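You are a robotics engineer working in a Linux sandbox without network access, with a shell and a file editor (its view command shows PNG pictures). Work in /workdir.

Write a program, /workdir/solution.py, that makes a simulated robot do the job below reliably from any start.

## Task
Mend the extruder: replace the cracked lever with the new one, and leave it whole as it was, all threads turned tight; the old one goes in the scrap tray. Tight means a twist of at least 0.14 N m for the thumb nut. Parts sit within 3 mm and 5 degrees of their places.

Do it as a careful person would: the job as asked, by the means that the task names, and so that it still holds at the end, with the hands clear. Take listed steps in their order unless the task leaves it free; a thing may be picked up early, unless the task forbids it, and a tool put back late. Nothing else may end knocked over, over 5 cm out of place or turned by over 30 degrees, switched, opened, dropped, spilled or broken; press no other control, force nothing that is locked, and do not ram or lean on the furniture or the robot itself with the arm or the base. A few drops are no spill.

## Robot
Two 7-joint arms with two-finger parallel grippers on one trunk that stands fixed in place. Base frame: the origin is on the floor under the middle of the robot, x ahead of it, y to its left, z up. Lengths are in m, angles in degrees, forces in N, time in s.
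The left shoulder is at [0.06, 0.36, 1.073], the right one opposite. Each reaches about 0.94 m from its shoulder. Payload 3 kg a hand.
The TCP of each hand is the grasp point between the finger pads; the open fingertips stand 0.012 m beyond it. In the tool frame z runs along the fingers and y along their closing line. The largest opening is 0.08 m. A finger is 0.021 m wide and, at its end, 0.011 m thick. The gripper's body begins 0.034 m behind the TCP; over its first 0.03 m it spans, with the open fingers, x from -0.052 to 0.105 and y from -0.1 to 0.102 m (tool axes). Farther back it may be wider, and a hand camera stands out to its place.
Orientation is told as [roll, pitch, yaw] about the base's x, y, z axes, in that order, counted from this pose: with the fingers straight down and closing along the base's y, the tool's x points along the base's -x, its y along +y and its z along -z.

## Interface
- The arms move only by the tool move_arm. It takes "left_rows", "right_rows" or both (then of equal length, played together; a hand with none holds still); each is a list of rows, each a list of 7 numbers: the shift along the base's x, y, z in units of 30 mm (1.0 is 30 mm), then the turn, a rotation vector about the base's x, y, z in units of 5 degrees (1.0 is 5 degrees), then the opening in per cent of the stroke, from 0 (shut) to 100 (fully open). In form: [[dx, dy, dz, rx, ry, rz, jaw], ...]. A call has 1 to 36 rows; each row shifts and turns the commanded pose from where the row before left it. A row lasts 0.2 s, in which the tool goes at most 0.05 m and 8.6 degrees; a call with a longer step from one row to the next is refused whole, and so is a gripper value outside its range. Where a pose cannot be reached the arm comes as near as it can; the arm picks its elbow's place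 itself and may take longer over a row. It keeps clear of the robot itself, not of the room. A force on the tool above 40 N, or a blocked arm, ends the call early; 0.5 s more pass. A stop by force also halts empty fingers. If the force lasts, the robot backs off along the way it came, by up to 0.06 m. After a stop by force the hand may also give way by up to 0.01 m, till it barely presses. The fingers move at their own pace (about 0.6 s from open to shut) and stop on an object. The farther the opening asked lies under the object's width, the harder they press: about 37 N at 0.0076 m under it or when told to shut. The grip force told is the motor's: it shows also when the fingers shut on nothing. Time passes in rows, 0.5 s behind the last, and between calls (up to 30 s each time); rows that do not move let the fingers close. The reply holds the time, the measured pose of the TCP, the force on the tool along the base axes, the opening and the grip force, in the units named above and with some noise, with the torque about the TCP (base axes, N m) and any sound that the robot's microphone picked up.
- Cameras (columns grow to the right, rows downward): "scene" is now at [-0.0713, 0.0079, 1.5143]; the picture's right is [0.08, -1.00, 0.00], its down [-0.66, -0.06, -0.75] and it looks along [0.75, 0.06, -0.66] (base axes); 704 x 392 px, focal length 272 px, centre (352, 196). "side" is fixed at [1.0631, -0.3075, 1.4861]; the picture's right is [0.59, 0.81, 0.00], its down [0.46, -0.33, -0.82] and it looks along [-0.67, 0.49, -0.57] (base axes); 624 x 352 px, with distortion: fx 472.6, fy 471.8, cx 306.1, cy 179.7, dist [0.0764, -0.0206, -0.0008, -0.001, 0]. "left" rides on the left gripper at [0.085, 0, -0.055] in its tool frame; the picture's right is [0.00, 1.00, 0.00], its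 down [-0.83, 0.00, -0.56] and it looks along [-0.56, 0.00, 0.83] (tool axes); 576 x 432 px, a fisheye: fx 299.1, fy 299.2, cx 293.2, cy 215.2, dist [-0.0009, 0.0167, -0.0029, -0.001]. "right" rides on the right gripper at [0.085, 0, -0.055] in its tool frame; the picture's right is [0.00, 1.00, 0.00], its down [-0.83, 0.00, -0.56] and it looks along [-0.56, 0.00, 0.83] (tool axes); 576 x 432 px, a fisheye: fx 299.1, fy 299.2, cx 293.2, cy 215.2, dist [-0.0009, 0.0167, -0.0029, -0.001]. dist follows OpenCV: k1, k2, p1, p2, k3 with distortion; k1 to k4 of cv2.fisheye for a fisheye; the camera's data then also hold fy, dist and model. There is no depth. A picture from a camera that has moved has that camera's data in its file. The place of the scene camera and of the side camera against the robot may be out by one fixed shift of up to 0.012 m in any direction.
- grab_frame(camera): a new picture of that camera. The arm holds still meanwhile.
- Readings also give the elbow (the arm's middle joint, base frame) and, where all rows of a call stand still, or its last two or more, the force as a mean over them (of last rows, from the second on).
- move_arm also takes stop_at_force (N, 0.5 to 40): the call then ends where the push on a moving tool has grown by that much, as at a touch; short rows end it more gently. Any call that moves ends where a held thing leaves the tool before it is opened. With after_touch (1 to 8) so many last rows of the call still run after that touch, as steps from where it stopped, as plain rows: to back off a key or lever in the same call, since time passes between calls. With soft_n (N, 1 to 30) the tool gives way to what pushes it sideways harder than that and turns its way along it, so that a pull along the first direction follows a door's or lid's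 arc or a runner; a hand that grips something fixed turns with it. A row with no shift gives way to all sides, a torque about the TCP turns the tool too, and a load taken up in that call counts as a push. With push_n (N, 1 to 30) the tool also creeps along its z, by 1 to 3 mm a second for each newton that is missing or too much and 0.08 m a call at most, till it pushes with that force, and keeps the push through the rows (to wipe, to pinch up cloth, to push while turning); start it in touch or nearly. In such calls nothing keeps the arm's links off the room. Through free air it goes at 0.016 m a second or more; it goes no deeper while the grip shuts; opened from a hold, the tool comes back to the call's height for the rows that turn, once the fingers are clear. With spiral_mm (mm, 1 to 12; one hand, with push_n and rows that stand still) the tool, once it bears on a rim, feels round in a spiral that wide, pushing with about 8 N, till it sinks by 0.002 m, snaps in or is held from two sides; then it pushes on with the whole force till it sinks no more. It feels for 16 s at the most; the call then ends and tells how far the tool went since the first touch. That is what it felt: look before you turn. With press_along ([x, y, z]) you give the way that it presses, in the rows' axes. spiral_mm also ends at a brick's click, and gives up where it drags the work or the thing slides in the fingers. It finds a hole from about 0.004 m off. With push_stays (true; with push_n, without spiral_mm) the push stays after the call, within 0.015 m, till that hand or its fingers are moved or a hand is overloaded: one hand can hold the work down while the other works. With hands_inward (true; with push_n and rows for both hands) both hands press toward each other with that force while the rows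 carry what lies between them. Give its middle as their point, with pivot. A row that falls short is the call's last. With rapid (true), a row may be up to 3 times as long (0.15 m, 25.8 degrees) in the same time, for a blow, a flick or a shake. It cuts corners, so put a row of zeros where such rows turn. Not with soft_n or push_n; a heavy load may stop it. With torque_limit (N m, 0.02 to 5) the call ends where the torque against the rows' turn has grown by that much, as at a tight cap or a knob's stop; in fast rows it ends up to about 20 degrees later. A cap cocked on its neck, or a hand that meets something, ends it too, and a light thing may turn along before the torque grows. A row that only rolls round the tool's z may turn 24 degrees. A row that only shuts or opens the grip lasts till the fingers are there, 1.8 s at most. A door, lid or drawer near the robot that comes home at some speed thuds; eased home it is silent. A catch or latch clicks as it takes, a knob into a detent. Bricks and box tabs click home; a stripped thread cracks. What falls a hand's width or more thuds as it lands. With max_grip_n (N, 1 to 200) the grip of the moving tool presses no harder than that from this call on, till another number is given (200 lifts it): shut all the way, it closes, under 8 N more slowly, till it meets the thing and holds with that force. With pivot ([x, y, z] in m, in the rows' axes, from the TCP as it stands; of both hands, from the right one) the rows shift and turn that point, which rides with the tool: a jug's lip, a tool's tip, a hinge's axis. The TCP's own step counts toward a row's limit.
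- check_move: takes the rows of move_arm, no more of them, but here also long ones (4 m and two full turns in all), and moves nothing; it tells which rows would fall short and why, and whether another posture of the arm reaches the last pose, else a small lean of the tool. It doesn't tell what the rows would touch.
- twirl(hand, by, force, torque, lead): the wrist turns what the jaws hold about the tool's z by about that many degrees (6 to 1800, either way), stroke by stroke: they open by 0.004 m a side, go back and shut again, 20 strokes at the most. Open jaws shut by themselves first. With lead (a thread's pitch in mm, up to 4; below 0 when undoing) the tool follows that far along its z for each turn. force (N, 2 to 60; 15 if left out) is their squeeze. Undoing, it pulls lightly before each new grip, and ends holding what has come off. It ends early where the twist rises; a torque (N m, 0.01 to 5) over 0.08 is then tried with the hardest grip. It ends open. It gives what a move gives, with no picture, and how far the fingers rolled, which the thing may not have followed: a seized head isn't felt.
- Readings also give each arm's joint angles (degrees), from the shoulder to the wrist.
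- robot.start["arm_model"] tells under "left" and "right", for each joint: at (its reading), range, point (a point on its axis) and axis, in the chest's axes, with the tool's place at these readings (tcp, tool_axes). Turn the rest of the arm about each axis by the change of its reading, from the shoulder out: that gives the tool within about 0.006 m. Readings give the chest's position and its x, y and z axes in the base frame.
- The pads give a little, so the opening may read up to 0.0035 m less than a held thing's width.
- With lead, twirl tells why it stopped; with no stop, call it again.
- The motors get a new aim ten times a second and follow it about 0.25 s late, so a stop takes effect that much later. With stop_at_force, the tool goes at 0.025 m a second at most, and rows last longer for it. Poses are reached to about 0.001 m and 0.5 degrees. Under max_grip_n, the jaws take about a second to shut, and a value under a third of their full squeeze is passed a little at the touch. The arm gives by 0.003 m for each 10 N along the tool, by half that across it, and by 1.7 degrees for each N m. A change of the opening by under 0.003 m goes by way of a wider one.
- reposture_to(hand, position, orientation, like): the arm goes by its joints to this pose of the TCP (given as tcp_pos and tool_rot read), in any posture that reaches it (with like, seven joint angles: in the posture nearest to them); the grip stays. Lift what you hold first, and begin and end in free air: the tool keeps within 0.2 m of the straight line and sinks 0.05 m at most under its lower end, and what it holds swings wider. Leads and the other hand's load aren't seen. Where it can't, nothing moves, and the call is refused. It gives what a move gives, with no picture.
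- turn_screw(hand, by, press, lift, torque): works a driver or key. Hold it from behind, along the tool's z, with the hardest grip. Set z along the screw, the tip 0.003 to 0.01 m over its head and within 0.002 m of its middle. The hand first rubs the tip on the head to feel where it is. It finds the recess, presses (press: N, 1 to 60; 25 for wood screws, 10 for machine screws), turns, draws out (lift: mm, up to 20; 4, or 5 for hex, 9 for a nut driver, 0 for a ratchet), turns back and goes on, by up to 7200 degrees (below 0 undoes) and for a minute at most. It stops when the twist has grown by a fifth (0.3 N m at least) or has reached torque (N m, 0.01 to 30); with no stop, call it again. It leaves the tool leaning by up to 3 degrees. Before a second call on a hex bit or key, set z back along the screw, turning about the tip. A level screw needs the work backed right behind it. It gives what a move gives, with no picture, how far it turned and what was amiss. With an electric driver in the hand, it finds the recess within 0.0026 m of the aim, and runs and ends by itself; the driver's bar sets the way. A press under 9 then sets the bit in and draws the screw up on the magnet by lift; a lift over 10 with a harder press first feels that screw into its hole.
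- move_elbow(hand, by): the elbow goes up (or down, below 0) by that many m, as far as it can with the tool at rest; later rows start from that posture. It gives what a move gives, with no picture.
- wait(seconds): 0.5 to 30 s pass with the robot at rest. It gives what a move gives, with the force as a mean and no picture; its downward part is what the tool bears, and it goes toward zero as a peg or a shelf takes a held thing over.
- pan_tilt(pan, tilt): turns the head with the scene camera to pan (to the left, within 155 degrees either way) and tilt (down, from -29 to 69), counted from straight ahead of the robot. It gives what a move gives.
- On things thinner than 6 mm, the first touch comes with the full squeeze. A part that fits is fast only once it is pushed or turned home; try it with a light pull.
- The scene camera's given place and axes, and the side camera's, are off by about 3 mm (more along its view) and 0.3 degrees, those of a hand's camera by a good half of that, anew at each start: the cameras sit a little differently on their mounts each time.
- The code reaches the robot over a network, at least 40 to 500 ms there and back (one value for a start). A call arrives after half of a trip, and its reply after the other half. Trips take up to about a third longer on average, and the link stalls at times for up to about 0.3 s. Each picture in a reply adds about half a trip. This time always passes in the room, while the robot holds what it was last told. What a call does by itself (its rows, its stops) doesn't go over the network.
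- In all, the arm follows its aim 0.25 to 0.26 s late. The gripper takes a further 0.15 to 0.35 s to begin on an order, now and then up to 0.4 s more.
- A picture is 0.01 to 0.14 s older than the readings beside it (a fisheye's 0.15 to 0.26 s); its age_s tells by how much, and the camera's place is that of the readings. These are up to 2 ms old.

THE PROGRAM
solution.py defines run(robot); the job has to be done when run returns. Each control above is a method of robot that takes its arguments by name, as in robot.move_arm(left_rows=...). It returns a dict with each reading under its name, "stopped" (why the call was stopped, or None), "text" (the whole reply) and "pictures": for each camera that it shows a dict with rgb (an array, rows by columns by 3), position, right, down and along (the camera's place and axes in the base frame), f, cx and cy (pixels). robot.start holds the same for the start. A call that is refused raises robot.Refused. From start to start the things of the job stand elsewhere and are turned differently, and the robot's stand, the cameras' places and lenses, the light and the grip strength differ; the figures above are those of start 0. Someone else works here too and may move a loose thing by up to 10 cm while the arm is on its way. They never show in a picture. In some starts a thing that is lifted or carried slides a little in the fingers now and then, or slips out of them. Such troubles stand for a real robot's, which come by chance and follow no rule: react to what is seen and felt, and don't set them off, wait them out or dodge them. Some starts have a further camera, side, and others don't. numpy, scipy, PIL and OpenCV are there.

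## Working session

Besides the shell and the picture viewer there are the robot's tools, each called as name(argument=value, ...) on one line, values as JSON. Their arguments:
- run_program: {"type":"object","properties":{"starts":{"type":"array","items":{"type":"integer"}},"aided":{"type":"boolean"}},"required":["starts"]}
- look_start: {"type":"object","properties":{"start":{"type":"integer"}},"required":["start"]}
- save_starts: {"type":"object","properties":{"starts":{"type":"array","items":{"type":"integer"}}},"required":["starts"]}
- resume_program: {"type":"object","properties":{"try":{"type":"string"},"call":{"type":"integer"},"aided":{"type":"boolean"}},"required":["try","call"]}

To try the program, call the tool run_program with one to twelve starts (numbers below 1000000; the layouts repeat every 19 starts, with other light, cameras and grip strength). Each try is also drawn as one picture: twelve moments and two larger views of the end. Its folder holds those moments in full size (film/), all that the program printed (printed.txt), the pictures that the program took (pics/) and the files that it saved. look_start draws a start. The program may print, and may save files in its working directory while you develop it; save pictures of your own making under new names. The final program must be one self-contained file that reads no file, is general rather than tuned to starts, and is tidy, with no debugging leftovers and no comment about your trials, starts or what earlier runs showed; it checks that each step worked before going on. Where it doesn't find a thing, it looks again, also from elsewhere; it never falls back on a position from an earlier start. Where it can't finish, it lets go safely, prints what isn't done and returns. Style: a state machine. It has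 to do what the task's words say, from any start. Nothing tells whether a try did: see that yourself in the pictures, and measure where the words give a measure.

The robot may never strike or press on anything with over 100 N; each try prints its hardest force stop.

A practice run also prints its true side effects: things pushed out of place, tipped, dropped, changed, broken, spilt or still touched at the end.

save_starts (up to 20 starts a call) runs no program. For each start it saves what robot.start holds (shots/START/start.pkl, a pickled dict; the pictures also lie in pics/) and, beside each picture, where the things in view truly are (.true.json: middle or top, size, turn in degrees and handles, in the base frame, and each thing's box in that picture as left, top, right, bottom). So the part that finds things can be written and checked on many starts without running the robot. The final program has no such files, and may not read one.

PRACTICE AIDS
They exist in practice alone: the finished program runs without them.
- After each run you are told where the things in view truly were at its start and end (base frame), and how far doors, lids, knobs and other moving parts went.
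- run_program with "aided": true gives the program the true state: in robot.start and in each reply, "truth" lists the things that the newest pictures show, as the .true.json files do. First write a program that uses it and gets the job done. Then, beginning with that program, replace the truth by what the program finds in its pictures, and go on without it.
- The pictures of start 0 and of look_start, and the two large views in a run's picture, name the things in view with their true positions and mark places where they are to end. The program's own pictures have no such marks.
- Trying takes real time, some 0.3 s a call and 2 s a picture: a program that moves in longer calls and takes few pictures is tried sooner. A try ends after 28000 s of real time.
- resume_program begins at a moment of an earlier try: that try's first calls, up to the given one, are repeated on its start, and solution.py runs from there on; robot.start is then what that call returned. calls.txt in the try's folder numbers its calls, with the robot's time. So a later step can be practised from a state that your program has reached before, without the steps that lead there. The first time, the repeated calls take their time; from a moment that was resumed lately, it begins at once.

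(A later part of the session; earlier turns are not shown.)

```bash
cd /workdir && cat src/40_arm.py && sed -n 1,200p src/50_bench.py
```

```text
# ---------------------------------------------------------------------------
# Arms
# ---------------------------------------------------------------------------

STROKE = 0.08
ROW_SHIFT, ROW_TURN, MOST_ROWS = 0.03, 5.0, 36
STEEPEST_TURN, STEEPEST_ROLL = 8.2, 23.5
WRIST_MIDDLE, WRIST_SPAN = -57.0, 147.0
WRIST_BEHIND, WRIST_ASIDE, WRIST_REACH = 0.207, 0.088, 0.714


class Setback(Exception):
    """A step did not work out."""


def lean_and_yaw(tool):
    """Splits a tool's orientation into a lean from fingers down and the yaw that follows it."""
    axis = np.cross(-UP, tool[:3, 2])
    lean = unit(axis) * math.degrees(math.atan2(np.linalg.norm(axis), -tool[2, 2]))
    yaw = yaw_of(pose(turn=-lean) @ tool @ FINGERS_DOWN)
    return apply(flat(0, 0, 0, -yaw), lean), yaw


class Arm:
    """One arm with its gripper and its camera."""

    def __init__(self, robot, side):
        self.robot, self.side, self.reply = robot, side, robot.start
        self.sense = 1 if side == "left" else -1
        model = robot.start["arm_model"][side]
        self.shoulder = np.dot(model["point"][1], robot.start["chest axes"]) + robot.start["chest position"]
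        self.wrist_range = model["range"][6]
        self.opening = STROKE
        self.mount, self.calibrated, self.woods = np.eye(4), False, []

    def reading(self, name):
        return np.array(self.reply[f"{self.side}_{name}"], float)

    @property
    def tool(self):
        turn = Rotation.from_euler("xyz", self.reading("tool_rot"), degrees=True).as_rotvec(degrees=True)
        return pose(self.reading("tcp_pos"), turn) @ FINGERS_DOWN

    @property
    def gap(self):
        return float(self.reading("finger_gap"))

    @property
    def wrist(self):
        return float(self.reading("joint angles")[6])

    def posture(self, tools):
        """For tool poses: the last joint's angle with the elbow up, and how far the arm is stretched."""
        along, ahead = tools[..., :3, 2], -tools[..., :3, 0]
        flange = tools[..., :3, 3] - WRIST_BEHIND * along - self.shoulder
        forearm = unit(flange * (1, 1, 0)) - 0.3 * UP
        radial = unit(forearm - (forearm * along).sum(-1, keepdims=True) * along)
        angle = np.degrees(np.arctan2((np.cross(ahead, radial) * along).sum(-1), (radial * ahead).sum(-1)))
        wrist = WRIST_MIDDLE + wrap(self.sense * angle - WRIST_MIDDLE)
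        return wrist, np.linalg.norm(flange - WRIST_ASIDE * radial, axis=-1)

    def strain(self, tools):
        """How awkward tool poses are for this arm; infinite where it can't take them."""
        wrist, reach = self.posture(tools)
        wound = np.abs(wrist - WRIST_MIDDLE)
        cost = 0.5 * ramp(reach, 0.55, WRIST_REACH) + 2 * ramp(reach, 0.68, WRIST_REACH)
        cost = cost + 0.2 * wound / WRIST_SPAN + 2 * ramp(wound, WRIST_SPAN - 25, WRIST_SPAN)
        return np.where((reach < WRIST_REACH) & (wound < WRIST_SPAN) & (tools[..., 2, 2] < -0.35), cost, np.inf)

    def within_reach(self, tool):
        """The tool pose, drawn towards the shoulder if the arm is too short for it."""
        excess = max(0, self.posture(tool)[1] - WRIST_REACH)
        return flat(*1.1 * excess * unit((self.shoulder - tool[:3, 3]) * (1, 1, 0))) @ tool

    def room(self, way):
        """How far the wrist can turn anticlockwise (way 1) or clockwise (way -1), seen from above."""
        low, high = self.wrist_range
        return high - 16 - self.wrist if way * self.sense > 0 else self.wrist - low - 20

    def holds(self, width):
        return -2.8 * MM < self.gap - width < 1.8 * MM

    def is_at(self, target):
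        return np.linalg.norm((self.tool - target)[:3, 3]) < 5 * MM and angle_between(self.tool, target) < 2

    def play(self, poses, **options):
        """Moves from the first pose through the others, as far as it can reach. True if something stopped the arm."""
        jaw = 100 * self.opening / STROKE
        for first in range(0, len(poses) - 1, MOST_ROWS):
            leg = poses[first:first + MOST_ROWS + 1]
            rows = [np.r_[(end - start)[:3, 3] / ROW_SHIFT, turn_between(start, end) / ROW_TURN, jaw].tolist()
                    for start, end in zip(leg, leg[1:])]
            self.reply = self.robot.move_arm(**{f"{self.side}_rows": rows}, **options)
            if self.reply["stopped"] or not self.is_at(leg[-1]):
                break
        return bool(self.reply["stopped"])

    def path_to(self, target, step):
        """A straight path that turns the way for which the wrist has room."""
        start = self.tool
        (lean, yaw), (end_lean, end_yaw) = lean_and_yaw(start), lean_and_yaw(target)
        wrist, end_wrist = self.posture(start)[0], self.posture(target)[0]
        swing = wrap(end_yaw - yaw)
        if abs(wrap(end_wrist - wrist)) > 20:
            unwinding = self.sense * (end_wrist - self.wrist)
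            swing = unwinding + wrap(swing - unwinding)
        shift = (target - start)[:3, 3]
        turn = abs(swing) + np.linalg.norm(end_lean - lean)
        count = max(1, math.ceil(np.linalg.norm(shift) / step), math.ceil(turn / STEEPEST_TURN))
        between = [flat(*start[:3, 3] + share * shift, yaw + share * swing) @ pose(turn=lean + share * (end_lean - lean))
                   @ FINGERS_DOWN for share in np.arange(1, count) / count]
        return [start, *map(self.within_reach, between), target]

    def follow(self, poses, **options):
        """Moves by the steps from each pose to the next, through free air."""
        if self.play(poses, **options):
            raise Setback(self.reply["stopped"])

    def go(self, target, step=0.04, **options):
        """Goes to a pose through free air."""
        for _ in range(2):
            self.follow(self.path_to(target, step), **options)
            if self.is_at(target):
                return
        raise Setback(f"the {self.side} arm did not arrive")

    def shift(self, vector, step=0.01, rest=0, **options):
        """Shifts the tool and stands still for `rest` rows. True if something stopped it."""
        count = max(1, math.ceil(np.linalg.norm(vector) / step))
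        shares = np.r_[np.linspace(0, 1, count + 1), np.ones(rest)]
        return self.play([flat(*share * np.asarray(vector)) @ self.tool for share in shares], **options)

    def roll(self, angle, step=STEEPEST_ROLL, axis=None, rest=0, **options):
        """Turns about the upright through the TCP or another point. True if something stopped it."""
        start = self.tool
        axis = start[:3, 3] if axis is None else axis
        shares = np.r_[np.linspace(0, 1, max(1, math.ceil(abs(angle) / step)) + 1), np.ones(rest)]
        return self.play([about(axis, share * angle * UP) @ start for share in shares], **options)

    def align(self, point, over, within):
        """Brings a point that rides with the tool right over a point of the room."""
        for _ in range(2):
            error = (over - apply(self.tool, point)) * (1, 1, 0)
            if np.linalg.norm(error) < within:
                return
            self.shift(error, rest=1)

    def set_fingers(self, opening, squeeze=200):
        self.opening = opening
        self.shift(np.zeros(3), max_grip_n=squeeze)

    def is_held_back(self):
        """Rises a little. True if something holds the tool back."""
        return self.shift(0.008 * UP, step=1.5 * MM, stop_at_force=4)

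    def feel_round(self):
        """Presses lightly and moves in a small spiral till what it holds sinks in."""
        self.play([self.tool] * 2, push_n=3, spiral_mm=3)

    def look(self):
        self.reply = self.robot.wait(seconds=0.5)
        return Picture(self.robot.grab_frame(camera=self.side)["pictures"][self.side], self)

    def raise_elbow(self):
        """Frees the wrist's range again if the elbow has sunk to the side."""
        if abs(wrap(self.wrist - self.posture(self.tool)[0])) > 16:
            self.reply = self.robot.move_elbow(hand=self.side, by=0.1)

    def park(self):
        self.raise_elbow()
        self.go(flat(*self.shoulder + (0.33, 0.04 * self.sense, 0.18)) @ FINGERS_DOWN)


# ---------------------------------------------------------------------------
# What is known of the bench
# ---------------------------------------------------------------------------

# A handle is a place to grip, in the part's axes and in mm: its middle, the closing line, the width
# along it, how far below the middle the fingertips may go, and how far closing may swing the part round.
Handle = collections.namedtuple("Handle", "point across width depth cost swing", defaults=(0, 0))
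X, Y = np.eye(3)[:2]

NUT_HANDLES = [Handle((0, 0, 6), (math.sin(turn), math.cos(turn), 0), 19.5, 4) for turn in np.arange(5) * np.pi / 5]
NUT_HANDLES += [Handle((0, 0, 6), X, 19.5, 4, 2.5)]
COVER_HANDLES = [Handle((0, 14, 11.4), Y, 11.6, 3.4), Handle((0, 14, 11.4), X, 35.6, 3.4, 4)]
COVER_HANDLES += [Handle((along, 0, 3), apply(pose(turn=(tipped, 0, 0)), Y), 55.7, 10, 8 + abs(along) / 25)
                  for along in (0, -22, 22) for tipped in (0, COVER_TIPS)]
LEVER_HANDLES = [Handle((along, 0, 6), across, width, 5, cost, swing)
                 for along, cost, swing in ((72.5, 0, 30), (78, 0.6, 15), (60, 0.3, 45), (50, 0.3, 60), (39, 0.3, 30))
                 for across, width in ((Y, 10.9), (UP, 12))]
LEVER_HANDLES += [Handle((21, -3.1, 6), Y, 17, 5, 2), Handle((0, 0, 6), Y, 14.6, 5, 3)]

NUT_TIPPING = 35

# How far off a guess may be, in mm and degrees, for a part that lies flat and for one that may lean.
LYING, ASKEW = (4, 4, 0.3, 0.3, 0.3, 5), (5, 5, 5, 10, 10, 8)

# A fit of this quality is believed; one of this quality leaves no room for a better one.
SURE, PLAIN = 0.58, 0.72
SEARCH_RADIUS = 0.28


class Part:
    """A loose thing: it rests somewhere, sits in its seat or is in a hand."""

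    def __init__(self, name, shape, area, seats=(), handles=(), rolls=(0,), period=360, key=(0, 0, 0), entry=0):
        self.name, self.shape, self.colour, self.area = name, shape, shape[0].colour, area * MM ** 2
        self.seats, self.handles, self.rolls, self.period = seats, handles, rolls, period
        self.key, self.entry = np.array(key) * MM, entry * MM
        self.middle = middle_of(shape)
        self.rest = self.seat = self.arm = self.held = self.width = None
        self.lost, self.turned, self.tight = True, 0.0, False

    @property
    def place(self):
        return self.arm.tool @ self.held if self.arm else self.rest

    @property
    def centre(self):
        return apply(self.place, self.middle)

    def yaws(self, roll):
        """Yaws at which the part, so rolled, looks different."""
        period = max(self.period, 180) if roll % 180 else self.period
        return np.linspace(0, period, max(4, period // 10), endpoint=False)

    def roll_at(self, place):
        """The roll into which the part would settle from a place."""
        return max(self.rolls, key=lambda roll: place[2, :3] @ pose(turn=(roll, 0, 0))[2, :3])

    def lies_at(self, place, seat=None):
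        self.rest, self.seat, self.arm, self.lost = place, seat, None, False

    def goes_into(self, arm, held, width):
        self.arm, self.held, self.width, self.seat, self.lost, self.tight = arm, held, width, None, False, False

    def lose(self):
        self.rest, self.seat, self.arm, self.lost = self.place, None, None, True


class Bench:
    """The extruder, the loose things and the bare wood between them."""

    def __init__(self, extruder):
        self.nuts = [Part("thumb nut", NUT, 340, NUT_SEATS, NUT_HANDLES, (0, 90), 36, entry=5.5) for _ in STUDS]
        self.cover = Part("cover", COVER, 4900, [COVER_SEAT], COVER_HANDLES, (0, 180 - COVER_TIPS),
                          key=(0, STUDS[0][1], 0), entry=11.5)
        self.old_lever, self.new_lever = (
            Part(name, shape, 1200, [LEVER_SEAT], LEVER_HANDLES, rolls=(0, 180, -90), entry=13)
            for name, shape in (("cracked lever", OLD_LEVER), ("new lever", NEW_LEVER)))
        self.tray = Part("scrap tray", TRAY, 10000, period=180)
        self.parts = [*self.nuts, self.cover, self.old_lever, self.new_lever, self.tray]
        for part, seat in zip(self.parts, (*NUT_SEATS, COVER_SEAT, LEVER_SEAT)):
            part.seat = seat
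        self.put_extruder(extruder)
        self.map = Sheet(extruder[:3, 3], 0.3, 0.004)
        self.seen = np.zeros((self.map.count, self.map.count))
        self.showed = {colour: self.seen.copy() for colour in ("wood", *(part.colour for part in self.parts))}

    def put_extruder(self, place):
        self.extruder, self.level = place, place[2, 3]
        for part in self.parts:
            if part.seat:
                part.lies_at(self.seat_place(part.seat), part.seat)

    def seat_place(self, seat):
        return self.extruder @ flat(*np.array(seat) * MM)

    def in_seat(self, seat):
        return next((part for part in self.parts if part.seat == seat), None)

    def open_seats(self, part):
        return [seat for seat in part.seats if self.in_seat(seat) in (None, part)]

    def seat_at(self, part, place):
        """The seat in which a part sits if it is at this place, or None. A loose nut may sit high."""
        play, marks = THREAD_LENGTH * (part in self.nuts and not part.tight), [part.key, part.middle]
        for seat in self.open_seats(part):
            off = apply(place, marks) - apply(self.seat_place(seat), marks)
            off[:, 2] -= np.clip(off[:, 2], 0, play)
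            if np.linalg.norm(off, axis=1).max() < 2.5 * MM and lean_of(place) < 4:
                return seat
        return None

    def is_aside(self, part):
        """True if a part is known to lie on the bench, off the extruder."""
        return not (part.arm or part.lost) and part.centre[2] < self.level + 0.025

    def scene(self, *without):
        return [(FRAME, self.extruder)] + [(TRAY_WALLS if part is self.tray else part.shape, part.place)
                                           for part in self.parts if not part.lost and part not in without]

    def solid_points(self, *without):
        """Points on the edges of all that a hand could run into."""
        return np.vstack([apply(place, piece.edges[0]) for shape, place in self.scene(*without) for piece in shape])

    def floor_at(self, point):
        in_tray = not self.tray.lost and (np.abs(apply(inverse(self.tray.place), point)[:2]) < TRAY_HALF).all()
        return self.level + TRAY_FLOOR * in_tray

    def settled(self, part, place):
        """The place tipped into the nearest stable posture, and down on the floor if that is near."""
        centre, up = apply(place, part.middle), place[:3, :3] @ pose(turn=(part.roll_at(place), 0, 0))[2, :3]
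        place = about(centre, unit(np.cross(up, UP)) * math.degrees(math.acos(min(up[2], 1)))) @ place
        height = apply(place, corners_of(part.shape))[:, 2].min() - self.floor_at(centre)
        return raised(place, -height * (height < 4.5 * MM))

    def may_lie_at(self, part, place):
        """False for a place that is far off, inside a known thing, or has had the part's colour all along."""
        centre = apply(place, [part.middle])
        if part is not self.tray and part.rest is not None and np.linalg.norm(centre - part.centre) > 0.03:
            share = cv2.blur(self.showed[part.colour] / np.maximum(self.seen, 1), (3, 3))
            if self.map.read(share, centre[None])[0, 0] > 0.35:
                return False
        depth = min(piece.distance(apply(inverse(at), centre))[0] for shape, at in self.scene(part) for piece in shape)
        return depth > -2.5 * MM and apart(flat(*centre[0]), self.extruder) < SEARCH_RADIUS

    def candidates(self, part, picture):
        """The places at which a picture may show a part lying flat, the likeliest first."""
        scene, fits = self.scene(part), []
        sheet = Sheet((*picture.camera[:2, 3], self.level + 1.5 * part.middle[2]), 0.4, 0.002)
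        for patch, roll in itertools.product(patches(picture, part.colour, sheet, part.area, scene, 3)[:5], part.rolls):
            floor = self.level if part is self.tray else self.floor_at(patch)
            for guess in likely_places(picture, part.colour, part.shape, lying(part.shape, roll), patch, floor,
                                       part.yaws(roll), scene, 2):
                fits.append(fit([picture], part.shape, guess, scene, (5, 5, 0.3, 0, 0, 8), reaches=(5, 3, 2)))
        return [entry.place for entry in best_first(fits, 0.25) if self.may_lie_at(part, entry.place)]

    def suspects(self, part, pictures, floor):
        """The places at which pictures from several sides of a point may show a part, however it lies."""
        scene = self.scene(part)
        guesses = [place for picture in pictures for place in self.candidates(part, picture)[:3]]
        guesses += [self.seat_place(seat) for seat in self.open_seats(part)]
        fits = [fit(pictures, part.shape, guess, scene, LYING) for guess in guesses]
        if not best_first(fits, PLAIN):
            guesses += [part.rest] * (part.rest is not None)
            middles = lumps(pictures, part.colour, floor, part.area * 0.02, scene)[:3]
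            for middle, roll in itertools.product(middles, part.rolls):
                guesses += likely_poses(pictures, part.colour, part.shape, middle, roll, part.yaws(roll))
            fits += [fit(pictures, part.shape, guess, scene, ASKEW) for guess in guesses]
        return [entry.place for entry in best_first(fits, 0.4) if self.may_lie_at(part, entry.place)]

    def note_colours(self, picture):
        """Maps the colours that a picture shows between the known things."""
        rows, columns = np.indices(self.seen.shape)
        steep = unit(picture.camera[:3, 3] - self.map.point(columns, rows))[..., 2] > 0.5
        shown = steep * (1 - self.map.hidden(picture, self.scene()))
        self.seen += shown * self.map.throw(picture, np.ones_like(picture.valid))
        for colour, layer in self.showed.items():
            layer += shown * self.map.throw(picture, picture.share[colour])

    def rule_out(self, point):
        cv2.circle(self.showed["wood"], np.round(self.map.cells(point)).astype(int).tolist(), 6, 0, -1)

    def clearance(self, part):
        """A map of the distance to all that is not bare wood, this part aside."""
        taken = self.showed["wood"] < 0.7 * np.maximum(self.seen, 0.5)
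        taken = cv2.blur(taken.astype(np.float32), (3, 3)) > 0.45
        taken[[0, -1]] = taken[:, [0, -1]] = True
        for shape, place in self.scene(part):
            outline = self.map.cells(apply(place, corners_of(shape)))
            taken |= cv2.fillConvexPoly(np.zeros_like(self.seen), cv2.convexHull(outline.round().astype(np.int32)), 1) > 0
        return cv2.distanceTransform((~taken).astype(np.uint8), cv2.DIST_L2, 5) * self.map.cell

    def free_places(self, part, arms):
        """Places on bare wood where these arms may set a part down upright, with their costs.

        A nut may also be set down on its rim, from where it tips upright.
        """
        clearance = self.clearance(part)
        spots = self.map.point(*np.indices(clearance.shape)[:, ::4, ::4].reshape(2, -1))
```

```bash
cd /workdir && sed -n 200,460p src/50_bench.py
```

```text
        spots = self.map.point(*np.indices(clearance.shape)[:, ::4, ::4].reshape(2, -1))
        away = np.linalg.norm((spots - self.extruder[:3, 3])[:, :2], axis=1)
        stretch = np.min([np.linalg.norm((spots - arm.shoulder)[:, :2], axis=1) for arm in arms], 0)
        places = []
        for yaw, roll in itertools.product(range(0, 360, 30), (0, NUT_TIPPING) if part in self.nuts else (0,)):
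            posture = flat(0, 0, 0, yaw) @ lying(part.shape, roll)
            outline = apply(posture, np.vstack([piece.edges[0][::9] for piece in part.shape]))
            room = self.map.read(clearance, spots[:, None] + np.vstack([outline, outline / 2])).min(1)
            costs = 10 * away + 4 * ramp(-room, -0.045, -0.012) + 5 * ramp(stretch, 0.7, 0.86) + roll / 5
            places += [(costs[index], flat(*spots[index, :2], self.level) @ posture)
                       for index in np.nonzero((room > 0.012) & (away > 0.08))[0]]
        places.sort(key=lambda entry: entry[0])
        return places[:400] + places[400::5]

    def places_in_tray(self):
        """Places for the cracked lever on the tray's floor, with their costs."""
        lever = self.old_lever
        posture = lying(lever.shape[1:2], lever.roll_at(lever.place))
        posture[:3, 3] += 3.7 * MM * posture[:3, 0]
        return [(abs(turn) / 15, self.tray.place @ flat(0, aside * MM, TRAY_FLOOR, turn) @ half_turn @ posture)
                for half_turn in (np.eye(4), flat(0, 0, 0, 180))
                for turn, aside in ((0, 0), (-12, 7), (-12, -7), (12, 7), (12, -7), (-24, 10), (-24, -10), (24, 10), (24, -10))]

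    def in_tray(self, part):
        if part.arm or part.lost or self.tray.lost:
            return False
        corners = apply(inverse(self.tray.place) @ part.place, corners_of(part.shape))
        return bool((np.abs(corners[:, :2]) < TRAY_HALF).all())


# ---------------------------------------------------------------------------
# Choosing an arm, a grip and a place
# ---------------------------------------------------------------------------

HOVER, TRAVEL_HEIGHT = 0.028, 0.125
FINGERTIP = np.array([(x, y, 12) for x in (-10.5, 10.5) for y in (-1, 1)]) * MM

RELEASE = 6 * MM
MEETING_HEIGHT, DRAG = 0.09, 0.03
CARRY_HEIGHT, CARRY_MARGIN, CARRY_STEP = 0.03, 0.01, 0.018

# The hand may pitch about its closing line. Closing may also roll a lever a little.
PITCHES, SKEWS = (0, 8, -8, 15, -15, 22, -22, 30, -30, 38), (0, 10, -10)

# `tool` is the tool's pose in the part's axes as it closes, `held` the part's in the tool's once it has.
Grip = collections.namedtuple("Grip", "cost tool held width opening")
Move = collections.namedtuple("Move", "arm grip place")


def grips_of(part, up, askew):
    """The ways to take a part in whose axes this way is up."""
    grips, up = [], unit(np.array(up))
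    for handle, side in itertools.product(part.handles, (1, -1)):
        across, point = side * np.array(handle.across), np.array(handle.point) * MM
        if abs(across @ up) > 0.4 or any(0 < piece.entry(point, up[None])[0] < np.inf for piece in part.shape):
            continue
        depth = min(handle.depth * MM / max(abs(up[2]), 0.1), ((point - corners_of(part.shape)) @ up).max() - 0.5 * MM)
        along = unit(across * (across @ up) - up)
        square = np.eye(4)
        square[:3] = np.c_[np.cross(across, along), across, along, point]
        askews = itertools.product(SKEWS, range(-handle.swing, handle.swing + 1, 15))
        askews = askews if askew and handle.swing else [(0, 0)]
        for (skew, swing), pitch in itertools.product(askews, PITCHES):
            pitched = square @ pose(turn=(0, pitch, 0))
            closing = about(point, skew * square[:3, 0] + swing * up) @ pitched
            slant = math.radians(abs(swing))
            opening = (handle.width + 21 * math.sin(slant)) / math.cos(slant) + 11 + abs(skew) / 3
            rise = up @ closing[:3, :3]
            lowest = (FINGERTIP * (1, opening / 2 + 13.5, 1) @ rise).min()
            backed = flat(0, 0, (lowest + depth) / -rise[2])
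            camera_at_tail = part.handles is LEVER_HANDLES and square[0, 0] > 0
            cost = handle.cost + 10 * abs(across @ up) + 0.5 * camera_at_tail
            cost += 0.8 * (abs(pitch) / 15) ** 1.2 + abs(skew) / 2 + abs(swing) / 10
            grips.append(Grip(cost, closing @ backed, inverse(pitched @ backed), handle.width * MM, opening * MM))
    return grips


def hand_shape(*gaps):
    return HAND_BODY + finger_shape(*[round(gap / MM) for gap in gaps])


def can_share(first, second):
    """True if two hands can have these grips on one part at once, each leaning no more than it can."""
    offset = first.held @ second.tool
    pairs = itertools.product(*[hand_shape(grip.width, grip.width + 2 * RELEASE) for grip in (first, second)])
    return -0.55 < offset[2, 2] < 0.3 and all(own.room_to(other, offset) > 6 * MM for own, other in pairs)


class Planner:
    """Plans the moves of one part on the bench as it is now."""

    def __init__(self, bench, part, arms):
        """`arms` tells what it costs to use each arm."""
        self.bench, self.part, self.arms = bench, part, arms
        self.solid = bench.solid_points(part)

    def is_clear(self, shape, place, margin, lowest):
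        points = apply(inverse(place), self.solid)
        return (apply(place, corners_of(shape))[:, 2].min() > self.bench.level + lowest
                and all(piece.distance(points).min() > margin for piece in shape))

    def hand_is_clear(self, tool, width, opening):
        return (self.is_clear(HAND_BODY, tool, 4 * MM, 6 * MM)
                and self.is_clear(finger_shape(round(width / MM), round(opening / MM)), tool, 0.5 * MM, -3 * MM))

    def can_take(self, place, grip):
        swung = place @ grip.tool @ grip.held
        if not self.hand_is_clear(place @ grip.tool, grip.width, grip.opening):
            return False
        if np.allclose(swung, place):
            return True
        own = apply(inverse(grip.tool), corners_of(self.part.shape))
        return (self.is_clear(self.part.shape, swung, 3 * MM, -np.inf)
                and all(finger.distance(own).min() > 1.5 * MM for finger in finger_shape(round(grip.opening / MM))))

    def strain(self, arm, tools):
        """The strain at tool poses or at the hovering poses above them, whichever is worse."""
        return np.maximum(arm.strain(tools), arm.strain(raised(tools, HOVER)))

    def holds(self, start):
        """The arms and grips that could take the part at the start, with their costs; None is where it is now."""
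        part = self.part
        if start is None and part.arm:
            return [(0, part.arm, Grip(0, None, part.held, part.width, None))]
        askew = start is None
        start = part.place if start is None else start
        grips, holds = grips_of(part, tuple(start[2, :3].round(2)), askew), []
        for arm, cost in self.arms.items() if grips else ():
            strains = self.strain(arm, start @ np.array([grip.tool for grip in grips]))
            holds += [(cost + grip.cost + strain, arm, grip) for grip, strain in zip(grips, strains) if strain < np.inf]
        return sorted(holds, key=lambda hold: hold[0])

    def moves(self, goals, start=None, most_lean=50):
        """The moves to any of the goals with their costs, the cheapest first."""
        places, extras = np.array([place for _, place in goals]), np.array([cost for cost, _ in goals])
        taken_at, waiting, order = self.part.place if start is None else start, [], itertools.count()
        for cost, arm, grip in self.holds(start) + [(np.inf, None, None)] if goals else ():
            while waiting and waiting[0][0] <= cost + extras.min():
                total, _, move = heapq.heappop(waiting)
                if self.hand_is_clear(move.place @ inverse(move.grip.held), move.grip.width, move.grip.width + RELEASE):
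                    yield total, move
            if arm and (grip.tool is None or self.can_take(taken_at, grip)):
                tools = places @ inverse(grip.held)
                totals = cost + extras + self.strain(arm, tools)
                for index in np.nonzero((totals < np.inf) & (-tools[:, 2, 2] > math.cos(math.radians(most_lean))))[0]:
                    heapq.heappush(waiting, (totals[index], next(order), Move(arm, grip, places[index])))

    def direct(self, goals, start=None, most_lean=50):
        return next(self.moves(goals, start, most_lean), (np.inf, None))

    def stopover(self, goals, most_lean=50):
        """The best move to a free place from which the part can go on to a goal, with the cost of both."""
        best, tried = (np.inf, None), set()
        arms = [self.part.arm] if self.part.arm else self.arms
        for total, move in self.moves(self.bench.free_places(self.part, arms)):
            if total >= best[0] or len(tried) >= (40 if best[1] else 200):
                break
            if move.place.tobytes() not in tried:
                tried.add(move.place.tobytes())
                total += self.direct(goals, move.place, most_lean)[0]
                best = min(best, (total, move), key=lambda entry: entry[0])
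        return best

    def hand_over(self, arms):
        """The moves of two arms by which one passes the part to the other, which can set it down upright."""
        part = self.part
        seconds = [grip for grip in sorted(grips_of(part, tuple(UP), False), key=lambda grip: grip.cost)
                   if abs(grip.tool[2, 1]) < 0.1 and apply(grip.tool, corners_of(HAND_BODY))[:, 2].min() > 6 * MM]
        spots = np.array([place[:3, 3] for _, place in self.bench.free_places(part, arms)[::40]])
        for _, giver, first in self.holds(None) if len(spots) else ():
            if first.tool is None or self.can_take(part.place, first):
                taker = next(arm for arm in arms if arm is not giver)
                for second in filter(functools.partial(can_share, first), seconds):
                    place = self.meeting_place(spots, giver, inverse(first.held), taker, second.tool)
                    if place is not None:
                        return Move(giver, first, place), Move(taker, second, place)
        return None

    def meeting_place(self, spots, giver, first, taker, second):
        """The part's place over one of the spots at which two hands, so set in its axes, meet most easily."""
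        across, up = unit(first[:3, 2] - second[:3, 2]), -unit(first[:3, 2] + second[:3, 2])
        level = inverse(np.r_[np.c_[across, np.cross(up, across), up, first[:3, 3]], [[0, 0, 0, 1]]])
        hanging = min(apply(level @ tool, corners_of(HAND_BODY))[:, 2].min() for tool in (first, second))
        places = np.array([flat(x, y, self.bench.level + MEETING_HEIGHT - hanging, yaw - 90 * giver.sense) @ level
                           for x, y, _ in spots for yaw in (0, -20, 20)])
        strains = giver.strain(places @ first) + taker.strain(places @ second)
        return places[strains.argmin()] if strains.min() < 1.5 else None

    def drag(self):
        """An arm, a pose with the shut fingertips on the part, and the shift that draws it into the open."""
        part, options = self.part, []
        clearance, back = self.bench.clearance(part), inverse(part.place)
        outline = apply(part.place, np.vstack([piece.edges[0][::5] for piece in part.shape]))
        for way, aside in itertools.product(np.c_[disc(0, 0, 1, 12), np.zeros(12)], (0, 0.004, 0.008, 0.016)):
            above = part.centre + aside * way + UP
            drop = min(piece.entry(apply(back, above), -back[None, :3, 2], 4 * MM)[0] for piece in part.shape)
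            room = self.bench.map.read(clearance, outline + np.array([[way], [2 * way]]) * DRAG).mean()
            for yaw, pitch in itertools.product(range(0, 360, 30), (0, 25)) if drop < np.inf else ():
                tip = flat(*above - drop * UP, yaw) @ FINGERS_DOWN @ pose(turn=(0, pitch, 0))
                tool = tip @ flat(0.0105 * (pitch > 0), 0, -0.012)
                options += [(cost / 4 + arm.strain(tool) + 100 * (aside - room) + pitch / 25, arm, tool, DRAG * way)
                            for arm, cost in self.arms.items()]
        for cost, arm, tool, shift in sorted(options, key=lambda option: option[0]):
            poses = raised(tool, -4 * MM), flat(*shift) @ tool
            if cost < np.inf and all(self.hand_is_clear(stage, 0, 0) for stage in poses):
                return arm, tool, shift
        return None

    def lowest_pose(self, tool):
        """The pose above or below this one at which the hand and its load just clear all things."""
        part, rooms = self.part, []
        for shape, place in ((hand_shape(part.width), tool), (part.shape, tool @ part.held)):
            back = inverse(place)
            below = apply(back, self.solid[::2] - UP)
            rooms += [piece.entry(below, back[None, :3, 2], CARRY_MARGIN).min() - 1 for piece in shape]
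            rooms.append(apply(place, corners_of(shape))[:, 2].min() - self.bench.level - CARRY_HEIGHT)
        return raised(tool, -min(rooms))

    def carrying_path(self, target):
        """The way to a tool pose that keeps the load low and turns it where it would come to least harm."""
        arm, centre = self.part.arm, apply(self.part.held, self.part.middle)
        start, end = apply(arm.tool, centre), apply(target, centre)
        spots = np.linspace(start, end, math.ceil(np.linalg.norm((end - start)[:2]) / CARRY_STEP) + 1)
        turns, clearance = arm.path_to(target, np.inf), self.bench.clearance(self.part)
        top = max(arm.tool[2, 3], target[2, 3])

        @functools.lru_cache(maxsize=None)
        def lowest(spot, turn):
            tool = flat(*spots[spot] - apply(turns[turn], centre)) @ turns[turn]
            return self.lowest_pose(arm.within_reach(raised(tool, top - tool[2, 3])))

        def turning_at(halt):
            steps = [(spot, 0) for spot in range(halt)] + [(halt, turn) for turn in range(len(turns))]
            steps += [(spot, len(turns) - 1) for spot in range(halt + 1, len(spots))]
            return np.array([lowest(*step) for step in steps])

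        def risk(tools):
            centres = (tools @ flat(*centre))[:, :3, 3]
            crowded = ramp(-self.bench.map.read(clearance, centres[None])[0], -0.06, 0)
            return ((centres[:, 2] - self.bench.level) * (1 + crowded) + np.isinf(arm.strain(tools))).sum()

        halts = {round(share * (len(spots) - 1)) for share in np.linspace(0, 1, 5)}
        tools = min(map(turning_at, halts), key=risk)
        heights = ndimage.maximum_filter1d(np.r_[arm.tool[2, 3], tools[:, 2, 3], target[2, 3]], 3)[1:-1]
        tools[:, 2, 3] = np.minimum(np.maximum.accumulate(heights), np.maximum.accumulate(heights[::-1])[::-1])
        path = [arm.tool]
        for tool in [*tools, target]:
            rise = tool[2, 3] - path[-1][2, 3]
            count = math.ceil(abs(rise) / CARRY_STEP)
            path += [raised(path[-1] if rise > 0 else raised(tool, -rise), rise * step / count) for step in range(1, count)]
            path.append(tool)
        return path
```

```bash
cd /workdir && cat src/60_worker.py
```

```text
# ---------------------------------------------------------------------------
# Looking, taking, putting and turning
# ---------------------------------------------------------------------------

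GUARD, TOUCH = 6.0, 2.0

# The views for calibrating: the wrist's angle, the tool's lean and the cover's distance beyond the TCP.
CLOSE_VIEWS = ((-160, (0, 0, 0), 0.058), (-105, (20, 0, 0), 0.08), (-50, (0, 20, 0), 0.07),
               (5, (-20, 0, 0), 0.08), (55, (0, 0, 0), 0.058))

NUT_GRIP, NUT_WIDTH, NUT_OPENING = 14 * MM, 19.5 * MM, 25.5 * MM
LONGEST_STROKE, RUNNING_SQUEEZE = 290, 18
SEATING_TWIST, WANTED_TWIST = 0.1, 0.24


class Worker:
    """The two arms at the bench. One works at a time while the other stands aside."""

    def __init__(self, robot):
        self.arms = [Arm(robot, side) for side in ("left", "right")]
        self.arm = self.bench = None
        self.failures = collections.Counter()

    @property
    def load(self):
        return next((part for part in self.bench.parts if part.arm), None) if self.bench else None

    # -- Getting about --------------------------------------------------------

    def use(self, arm):
        if arm is not self.arm:
            self.rise()
            for other in self.arms:
                if other is not arm:
                    other.park()
            self.arm = arm
        if self.bench and not arm.calibrated:
            self.calibrate()

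    def arm_costs(self, part):
        if self.load:
            return {self.arm: 0}
        return {arm: 0.7 * (arm is not self.arm) + 0.7 * (not arm.calibrated) + self.failures[arm, part]
                for arm in self.arms}

    def clear_height(self, tool):
        """The TCP's height at which a hand so turned passes over the extruder with its load."""
        hanging = apply(tool, corners_of(hand_shape(self.arm.opening)))
        if self.load:
            hanging = np.vstack([hanging, apply(tool @ self.load.held, corners_of(self.load.shape))])
        return self.bench.level + TRAVEL_HEIGHT + max(0, tool[2, 3] - hanging[:, 2].min() - 0.02)

    def rise(self, height=0):
        if self.arm and self.bench:
            here = self.arm.tool
            missing = max(height, self.clear_height(here)) - here[2, 3]
            if missing > 4 * MM:
                self.arm.go(self.arm.within_reach(raised(here, missing)))

    def travel(self, target):
        """Goes up, across and down to a pose."""
        arm, height = self.arm, self.clear_height(target)
        if apart(arm.tool, target) > 0.012 or angle_between(arm.tool, target) > 12:
            self.rise(height)
            arm.raise_elbow()
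            arm.go(arm.within_reach(raised(target, max(0, height - target[2, 3]))))
            if target[2, 3] >= height:
                return
        arm.go(target, step=0.015)

    def carry(self, part, target):
        """Takes the tool with its load to a pose, no higher than it must go."""
        arm = self.arm
        for _ in range(3):
            arm.raise_elbow()
            arm.follow(Planner(self.bench, part, {}).carrying_path(target))
            if arm.is_at(target):
                return
        raise Setback(f"the {arm.side} arm did not arrive")

    # -- Looking --------------------------------------------------------------

    def viewpoint(self, arm, point, offset, lean=(0, 0, 0), wrist=None):
        """The easiest tool pose that has a point at about this offset from the TCP, and its cost."""
        offsets = np.array(offset) - [(0, 0, 0), (0.06, 0, 0), (0.12, 0, 0)]
        tools = np.array([[flat(*point, yaw) @ FINGERS_DOWN @ pose(turn=lean) @ flat(*-offset)
                           for yaw in range(0, 360, 10)] for offset in offsets])
        costs = arm.strain(tools) + np.abs(arm.posture(tools)[0] - (arm.wrist if wrist is None else wrist)) / 90
        costs += [[0], [3], [6]]
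        return costs.min(), tools.reshape(-1, 4, 4)[costs.argmin()]

    def view(self, point, offset, lean=(0, 0, 0), wrist=None):
        """A picture of a point by the working arm, or None if it can't get there."""
        cost, tool = self.viewpoint(self.arm, point, np.add(offset, (0, 0.07 * bool(self.load), 0)), lean, wrist)
        if cost == np.inf:
            return None
        if not self.load:
            self.arm.opening = STROKE
        self.travel(tool)
        return self.arm.look()

    def view_by_any_arm(self, point, offset, wrist=None):
        costs = self.arm_costs(None)
        self.use(min(costs, key=lambda arm: 3 * costs[arm] + self.viewpoint(arm, point, offset)[0]))
        return self.view(point, offset, wrist=wrist)

    def calibrate(self):
        """Finds the working arm's camera mount, and the extruder's exact place, from views all round it."""
        arm, bench = self.arm, self.bench
        top = apply(bench.extruder, (0, 0, 0.07))
        views = CLOSE_VIEWS if arm.wrist < WRIST_MIDDLE else CLOSE_VIEWS[::-1]
        pictures = [self.view(top, (0.02, 0, distance), lean, wrist) for wrist, lean, distance in views]
        pictures = [picture for picture in pictures if picture]
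        shape = FRAME + [piece.shifted(*part.seat) for part in bench.parts if part.seat for piece in part.shape]
        known = any(other.calibrated for other in self.arms)
        found = calibrate(arm, pictures, shape, bench.extruder, 0.3 if known else 6) if len(pictures) > 2 else NO_FIT
        if found.quality < SURE:
            raise Setback(f"the {arm.side} camera does not show the extruder clearly")
        arm.calibrated = True
        bench.put_extruder(found.place)

    def survey(self):
        """Looks at the bench from three sides for the loose things and for bare wood."""
        bench = self.bench
        pictures = self.views_round(bench.extruder[:3, 3], (-0.02, 0, 0.23), 3)
        for part in bench.parts:
            if part.lost:
                guesses = [place for picture in pictures for place in bench.candidates(part, picture)[:2]]
                self.recognise(part, pictures, guesses)
        for picture in pictures:
            bench.note_colours(picture)

    def recognise(self, part, pictures, guesses, spread=LYING, least=SURE):
        """Takes the best of the guesses as the part's place if the pictures bear it out."""
        fits = best_first((fit(pictures, part.shape, guess, self.bench.scene(part), spread) for guess in guesses), least)
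        if fits:
            part.lies_at(fits[0].place, self.bench.seat_at(part, fits[0].place))
        return bool(fits)

    def sight(self, part, picture):
        """Looks for a part where it was, then in all of a close picture. It is lost if it isn't there."""
        if not self.recognise(part, [picture], [part.place]):
            part.lose()
            near = [place for place in self.bench.candidates(part, picture) if apart(place, picture.camera) < 0.17]
            self.recognise(part, [picture], near[:3])
        return not part.lost

    def views_round(self, point, offset, count):
        """Pictures of a point from several sides."""
        wrists = WRIST_MIDDLE + np.linspace(-1, 1, count) * (20 + 30 * count)
        wrists = wrists if self.arm.wrist < WRIST_MIDDLE else wrists[::-1]
        return list(filter(None, [self.view_by_any_arm(point, offset, wrist) for wrist in wrists]))

    def hunt(self, part):
        """Looks for a lost part from place to place and checks each likely one from close by."""
        bench = self.bench
        last = bench.extruder[:3, 3] if part.rest is None else np.r_[part.centre[:2], bench.level]
        around = [apply(bench.extruder, (*spot, 0)) for spot in disc(0, 0, 0.14, 4)]
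        for spot in [last] + sorted(around, key=lambda spot: np.linalg.norm(spot - last)):
            pictures = self.views_round(spot, (0, 0, 0.2), 3)
            suspects = bench.suspects(part, pictures, spot) if pictures else []
            for _ in range(2):
                if suspects:
                    point = apply(suspects[0], part.middle)
                    near = [place for place in suspects if np.linalg.norm(apply(place, part.middle) - point) < 0.02]
                    suspects = [place for place in suspects if np.linalg.norm(apply(place, part.middle) - point) >= 0.02]
                    close = self.views_round(point, (0.04, 0, 0.11), 2)
                    if close and self.examine(part, close, near):
                        return
        raise Setback(f"the {part.name} is nowhere to be seen")

    def examine(self, part, pictures, guesses):
        """Recognises a part as lying flat near one of the guesses, unless it clearly leans."""
        scene = self.bench.scene(part)
        leaning = best_first((fit(pictures, part.shape, guess, scene, ASKEW) for guess in guesses), SURE)[:2]
        level = [self.bench.settled(part, place) for place in guesses + [entry.place for entry in leaning]]
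        least = max([SURE] + [entry.quality - 0.08 for entry in leaning])
        return (self.recognise(part, pictures, level, LYING, min(least, PLAIN + 0.1))
                or self.recognise(part, pictures, [entry.place for entry in leaning], ASKEW))

    def check_hold(self, part):
        """Feels and looks how a part sits in the fingers. Gives the picture."""
        arm = self.arm
        picture = arm.look()
        if not arm.holds(part.width):
            raise Setback(f"the {part.name} has slipped out")

        def fitted(slide, spread):
            return fit([picture], part.shape, arm.tool @ slide @ part.held, self.bench.scene(part), spread,
                       arm.tool, (10, 6, 3, 2, 2))

        best = fitted(np.eye(4), (3, 0.3, 0.5, 0.3, 0.5, 0.5))
        for pitch in (0, 10, -10, 25, -25, 45, -45):
            slid = fitted(pose(turn=(0, pitch, 0)), (4, 0.3, 4, 0.5, 6, 0.7))
            best = slid if slid.quality > best.quality + 0.15 else best
            if best.quality > SURE:
                break
        if best.quality > 0.4:
            part.held = inverse(arm.tool) @ best.place
        return picture

    # -- Taking and putting ---------------------------------------------------

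    def take(self, part, move):
        """Looks at a part from just above and lifts it, unless it no longer lies as planned."""
        self.use(move.arm)
        arm, grip, planned = self.arm, move.grip, part.place
        arm.opening = grip.opening
        self.travel(raised(planned @ grip.tool, HOVER))
        if not self.sight(part, arm.look()):
            raise Setback(f"the {part.name} is not where it was")
        target = part.place @ grip.tool
        if apart(target, planned @ grip.tool) > 6 * MM or angle_between(planned, part.place) > 10:
            return
        if apart(target, arm.tool) > 1.5 * MM or angle_between(target, arm.tool) > 2:
            arm.go(raised(target, HOVER))
        seat = part.seat
        part.lose()  # If the next moves fail they may have shifted it.
        arm.go(target, step=0.005, stop_at_force=GUARD)
        arm.align((0, 0, 0), target[:3, 3], 0.6 * MM)
        ahead, _, below = apply(inverse(arm.tool), target[:3, 3])
        arm.set_fingers(0)
        if not arm.holds(grip.width):
            arm.set_fingers(grip.opening)
            raise Setback(f"the fingers missed the {part.name}")
        part.goes_into(arm, flat(ahead, 0, below) @ grip.held, grip.width)
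        if arm.shift(0.02 * UP, step=0.003 if seat else 0.005, stop_at_force=2 * GUARD):
            if arm.holds(part.width):
                arm.shift((target[2, 3] - arm.tool[2, 3]) * UP, step=0.002, stop_at_force=GUARD)
                self.let_go(part, part.place, self.bench.seat_at(part, part.place))
            raise Setback(f"the {part.name} did not come up")

    def let_go(self, part, place, seat=None):
        """Opens the fingers and rises to where the camera shows the part well."""
        self.arm.set_fingers(part.width + RELEASE)
        part.lies_at(place, seat)
        self.arm.shift(HOVER * UP, step=0.008)

    def hover(self, part, place, height):
        """Carries a part to above a place and looks at it there. Gives no picture if it has slid by much."""
        planned = part.held
        self.carry(part, raised(place, height) @ inverse(planned))
        picture = self.check_hold(part)
        slid = np.linalg.norm((inverse(planned) - inverse(part.held))[:3, 3])
        return picture if slid < 2.5 * MM and angle_between(planned, part.held) < 4 else None

    def height_over(self, part, place):
        return (apply(part.place, part.key) - apply(place, part.key))[2]

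    def sink(self, part, place, depth=1.2 * MM):
        """Lowers a part till it is that near its place or gets no further. True if it is all but there."""
        before, height, touched = np.inf, self.height_over(part, place), True
        while touched and depth < height < before - 0.7 * MM:
            touched = self.arm.shift(-(height + 2 * MM) * UP, step=1.2 * MM, stop_at_force=TOUCH)
            before, height = height, self.height_over(part, place)
        if not self.arm.holds(part.width):
            raise Setback(f"the {part.name} has slipped out")
        return height < depth + 2.3 * MM

    def put(self, part, place):
        """Sets a hovering part down and sees that it lies there."""
        arm = self.arm
        arm.play(arm.path_to(raised(place, 5 * MM) @ inverse(part.held), 0.004), stop_at_force=TOUCH)
        if not self.sink(part, place):
            self.check_hold(part)
            if not self.sink(part, place):
                self.bench.rule_out(part.centre)
                raise Setback(f"the {part.name} does not come to rest there")
        floor = flat(*part.centre[:2], self.bench.floor_at(part.centre), yaw_of(place))
        self.let_go(part, floor @ lying(part.shape, part.roll_at(place)))
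        self.sight(part, arm.look())

    def centre_over(self, part, place):
        """Brings a part to just over its pins."""
        self.arm.go(raised(place, part.entry + 3 * MM) @ inverse(part.held), step=0.004, stop_at_force=GUARD)
        self.arm.align(apply(part.held, part.key), apply(place, part.key), 0.6 * MM)

    def insert(self, part, seat):
        """Feels a hovering part onto its pins, lets go and sees that it sits."""
        arm, place = self.arm, self.bench.seat_place(seat)
        for _ in range(4):
            self.centre_over(part, place)
            if not self.sink(part, place):
                arm.feel_round()
                self.sink(part, place)
            self.check_hold(part)
            if self.height_over(part, place) < 3.5 * MM:
                self.let_go(part, place, seat)
                if not self.sits(part, [arm.look()]):
                    part.lose()
                    raise Setback(f"the {part.name} is not in its seat")
                return
            arm.shift((part.entry + 4 * MM - self.height_over(part, place)) * UP, step=0.004)
        raise Setback(f"the {part.name} does not go onto its pins")

    def sits(self, part, pictures):
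        """True if the pictures show a part in the seat where it should be."""
        found = fit(pictures, part.shape, part.place, self.bench.scene(part), (2, 2, 2, 2, 2, 3))
        return found.quality > SURE - 0.1 and self.bench.seat_at(part, found.place) == part.seat

    # -- Righting what has fallen badly ---------------------------------------

    def hand_over(self, part, take):
        """Passes a hovering part to the other hand."""
        giver, taker, grip = self.arm, take.arm, take.grip
        try:
            taker.opening = grip.opening
            taker.go(part.place @ grip.tool @ flat(0, 0, -HOVER))
            pictures = [giver.look(), taker.look()]
            found = fit(pictures, part.shape, part.place, [(each.fingers, each.tool) for each in pictures], ASKEW)
            target = (found.place if found.quality > SURE else part.place) @ grip.tool
            taker.go(target @ flat(0, 0, -HOVER))
            taker.go(target, step=0.005, stop_at_force=GUARD)
            taker.set_fingers(0)
            if not taker.holds(grip.width):
                raise Setback(f"the fingers missed the {part.name}")
            part.goes_into(taker, grip.held, grip.width)
            self.arm = taker
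        finally:
            idle = giver if self.arm is taker else taker
            idle.set_fingers(min(idle.gap + 2 * RELEASE, STROKE))
            idle.shift(-2 * HOVER * idle.tool[:3, 2])
            idle.park()

    def drag(self, part, arm, tool, shift):
        """Draws a part along under the shut fingertips and sees where it has got to."""
        self.use(arm)
        arm.opening = 0
        self.travel(raised(tool, 0.008))
        arm.shift(-0.02 * UP, step=1.5 * MM, stop_at_force=TOUCH)
        arm.shift(shift, step=0.003, push_n=4)
        arm.shift(HOVER * UP)
        part.lies_at(flat(*shift) @ part.place)
        part.lose()

    # -- Turning nuts ---------------------------------------------------------

    def reach_for_nut(self, nut, way):
        """Brings the open fingers round a nut on its stud, square to its flats and wound up for a stroke."""
        seat = self.bench.seat_place(nut.seat)
        tools = nut.place @ np.array([flat(0, 0, NUT_GRIP, yaw) for yaw in range(0, 360, 36)]) @ FINGERS_DOWN
        costs = self.arm_costs(nut)
        self.use(min(costs, key=lambda arm: costs[arm] + np.sort(arm.strain(raised(tools, 0.04)))[3]))
        arm = self.arm
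        tool = tools[np.argmin(arm.strain(tools) + way * arm.sense * arm.posture(tools)[0] / 50)]
        tool[:2, 3] = seat[:2, 3]
        arm.opening = NUT_OPENING + 2 * MM
        self.travel(raised(tool, 0.018))
        arm.align((0, 0, 0), seat[:3, 3], 1 * MM)
        arm.go(tool, step=0.005, stop_at_force=GUARD)

    def regrip(self, nut, way, squeeze=200, stroke=LONGEST_STROKE):
        """Opens, winds back by whole flats till there is room for a stroke, and grips the nut again."""
        arm = self.arm
        if arm.opening < NUT_OPENING:
            arm.set_fingers(NUT_OPENING)
        flats = min(arm.room(-way) // 36, math.ceil((stroke - arm.room(way)) / 36))
        if flats > 0 and arm.roll(-way * 36 * flats):
            raise Setback(arm.reply["stopped"])
        risen = np.clip(nut.turned / 360 * LEAD, 0, THREAD_LENGTH)
        error = self.bench.seat_place(nut.seat)[:3, 3] + (NUT_GRIP + risen) * UP - arm.tool[:3, 3]
        if np.linalg.norm(error) > 0.8 * MM:
            arm.shift(error)
        arm.set_fingers(0, squeeze)
        if not arm.holds(NUT_WIDTH):
            arm.set_fingers(NUT_OPENING)
            raise Setback("the fingers missed the thumb nut")

    def stroke(self, nut, way, **options):
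        """Turns a nut as far as the wrist goes. True if something stopped it."""
        before = self.arm.wrist
        stopped = self.arm.roll(way * min(self.arm.room(way), LONGEST_STROKE), **options)
        nut.turned += way * abs(self.arm.wrist - before)
        return stopped

    def unscrew(self, nut):
        """Turns a nut under a light pull till it comes off its stud."""
        self.reach_for_nut(nut, 1)
        arm, seat = self.arm, self.bench.seat_place(nut.seat)
        for _ in range(10):
            self.regrip(nut, 1)
            grip_height = arm.tool[2, 3] - seat[2, 3] - min(nut.turned / 360 * LEAD, THREAD_LENGTH)
            arm.shift(1.5 * MM * UP)
            self.stroke(nut, 1, rest=3)
            if not arm.reply["stopped"] and arm.reading("mean force")[2] < -2:
                arm.shift(-0.9 * MM * UP)
            elif not arm.is_held_back():
                break
        else:
            arm.set_fingers(NUT_OPENING)
            raise Setback("the thumb nut does not come off")
        nut.goes_into(arm, inverse(flat(0, 0, grip_height) @ FINGERS_DOWN), NUT_WIDTH)

    def start_thread(self, nut, seat):
        """Turns a hovering nut onto a stud till the thread holds against a pull."""
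        arm, axis = self.arm, self.bench.seat_place(seat)[:3, 3]
        for _ in range(4):
            arm.roll(arm.room(1), STEEPEST_TURN, nut.place[:3, 3])
            place = flat(*axis, yaw_of(nut.place))
            self.centre_over(nut, place)
            self.sink(nut, place, THREAD_LENGTH + 1 * MM)
            arm.shift(-0.8 * MM * UP)
            nut.turned = THREAD_LENGTH / LEAD * 360
            self.stroke(nut, -1, step=STEEPEST_TURN, axis=nut.place[:3, 3], torque_limit=2 * SEATING_TWIST)
            if arm.is_held_back() and arm.holds(nut.width):
                arm.set_fingers(NUT_OPENING)
                nut.lies_at(flat(*axis, yaw_of(nut.place)), seat)
                return
            self.check_hold(nut)
        raise Setback("the thumb nut does not take its thread")

    def twist_home(self, nut):
        """Turns a nut on in small steps with the hardest grip. True once two steps in a row took enough twist."""
        self.regrip(nut, -1, stroke=90)
        twists = [0]
        while len(twists) < 9:
            self.arm.roll(-7)
            twists.append(self.arm.reading("torque")[2])
            if np.mean(twists[-2:]) >= WANTED_TWIST and min(twists[-2:]) > SEATING_TWIST:
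                return True
        return False

    def tighten(self, nut):
        """Runs a nut down with a light grip till it meets its seat, then twists it home."""
        arm = self.arm
        if apart(arm.tool, nut.place) > 2 * MM or arm.tool[2, 3] - nut.place[2, 3] > 0.02 or arm.tool[2, 2] > -0.9997:
            self.reach_for_nut(nut, -1)
            arm = self.arm
        for _ in range(10):
            self.regrip(nut, -1, RUNNING_SQUEEZE)
            if self.stroke(nut, -1, torque_limit=SEATING_TWIST) and self.twist_home(nut):
                nut.tight, nut.turned = True, 0
                break
        nut.rest = flat(*nut.rest[:3, 3], lean_and_yaw(arm.tool)[1])
        arm.set_fingers(NUT_OPENING)
        arm.shift(HOVER * UP, step=0.008)
        if not nut.tight:
            raise Setback("the thumb nut does not get tight")
```

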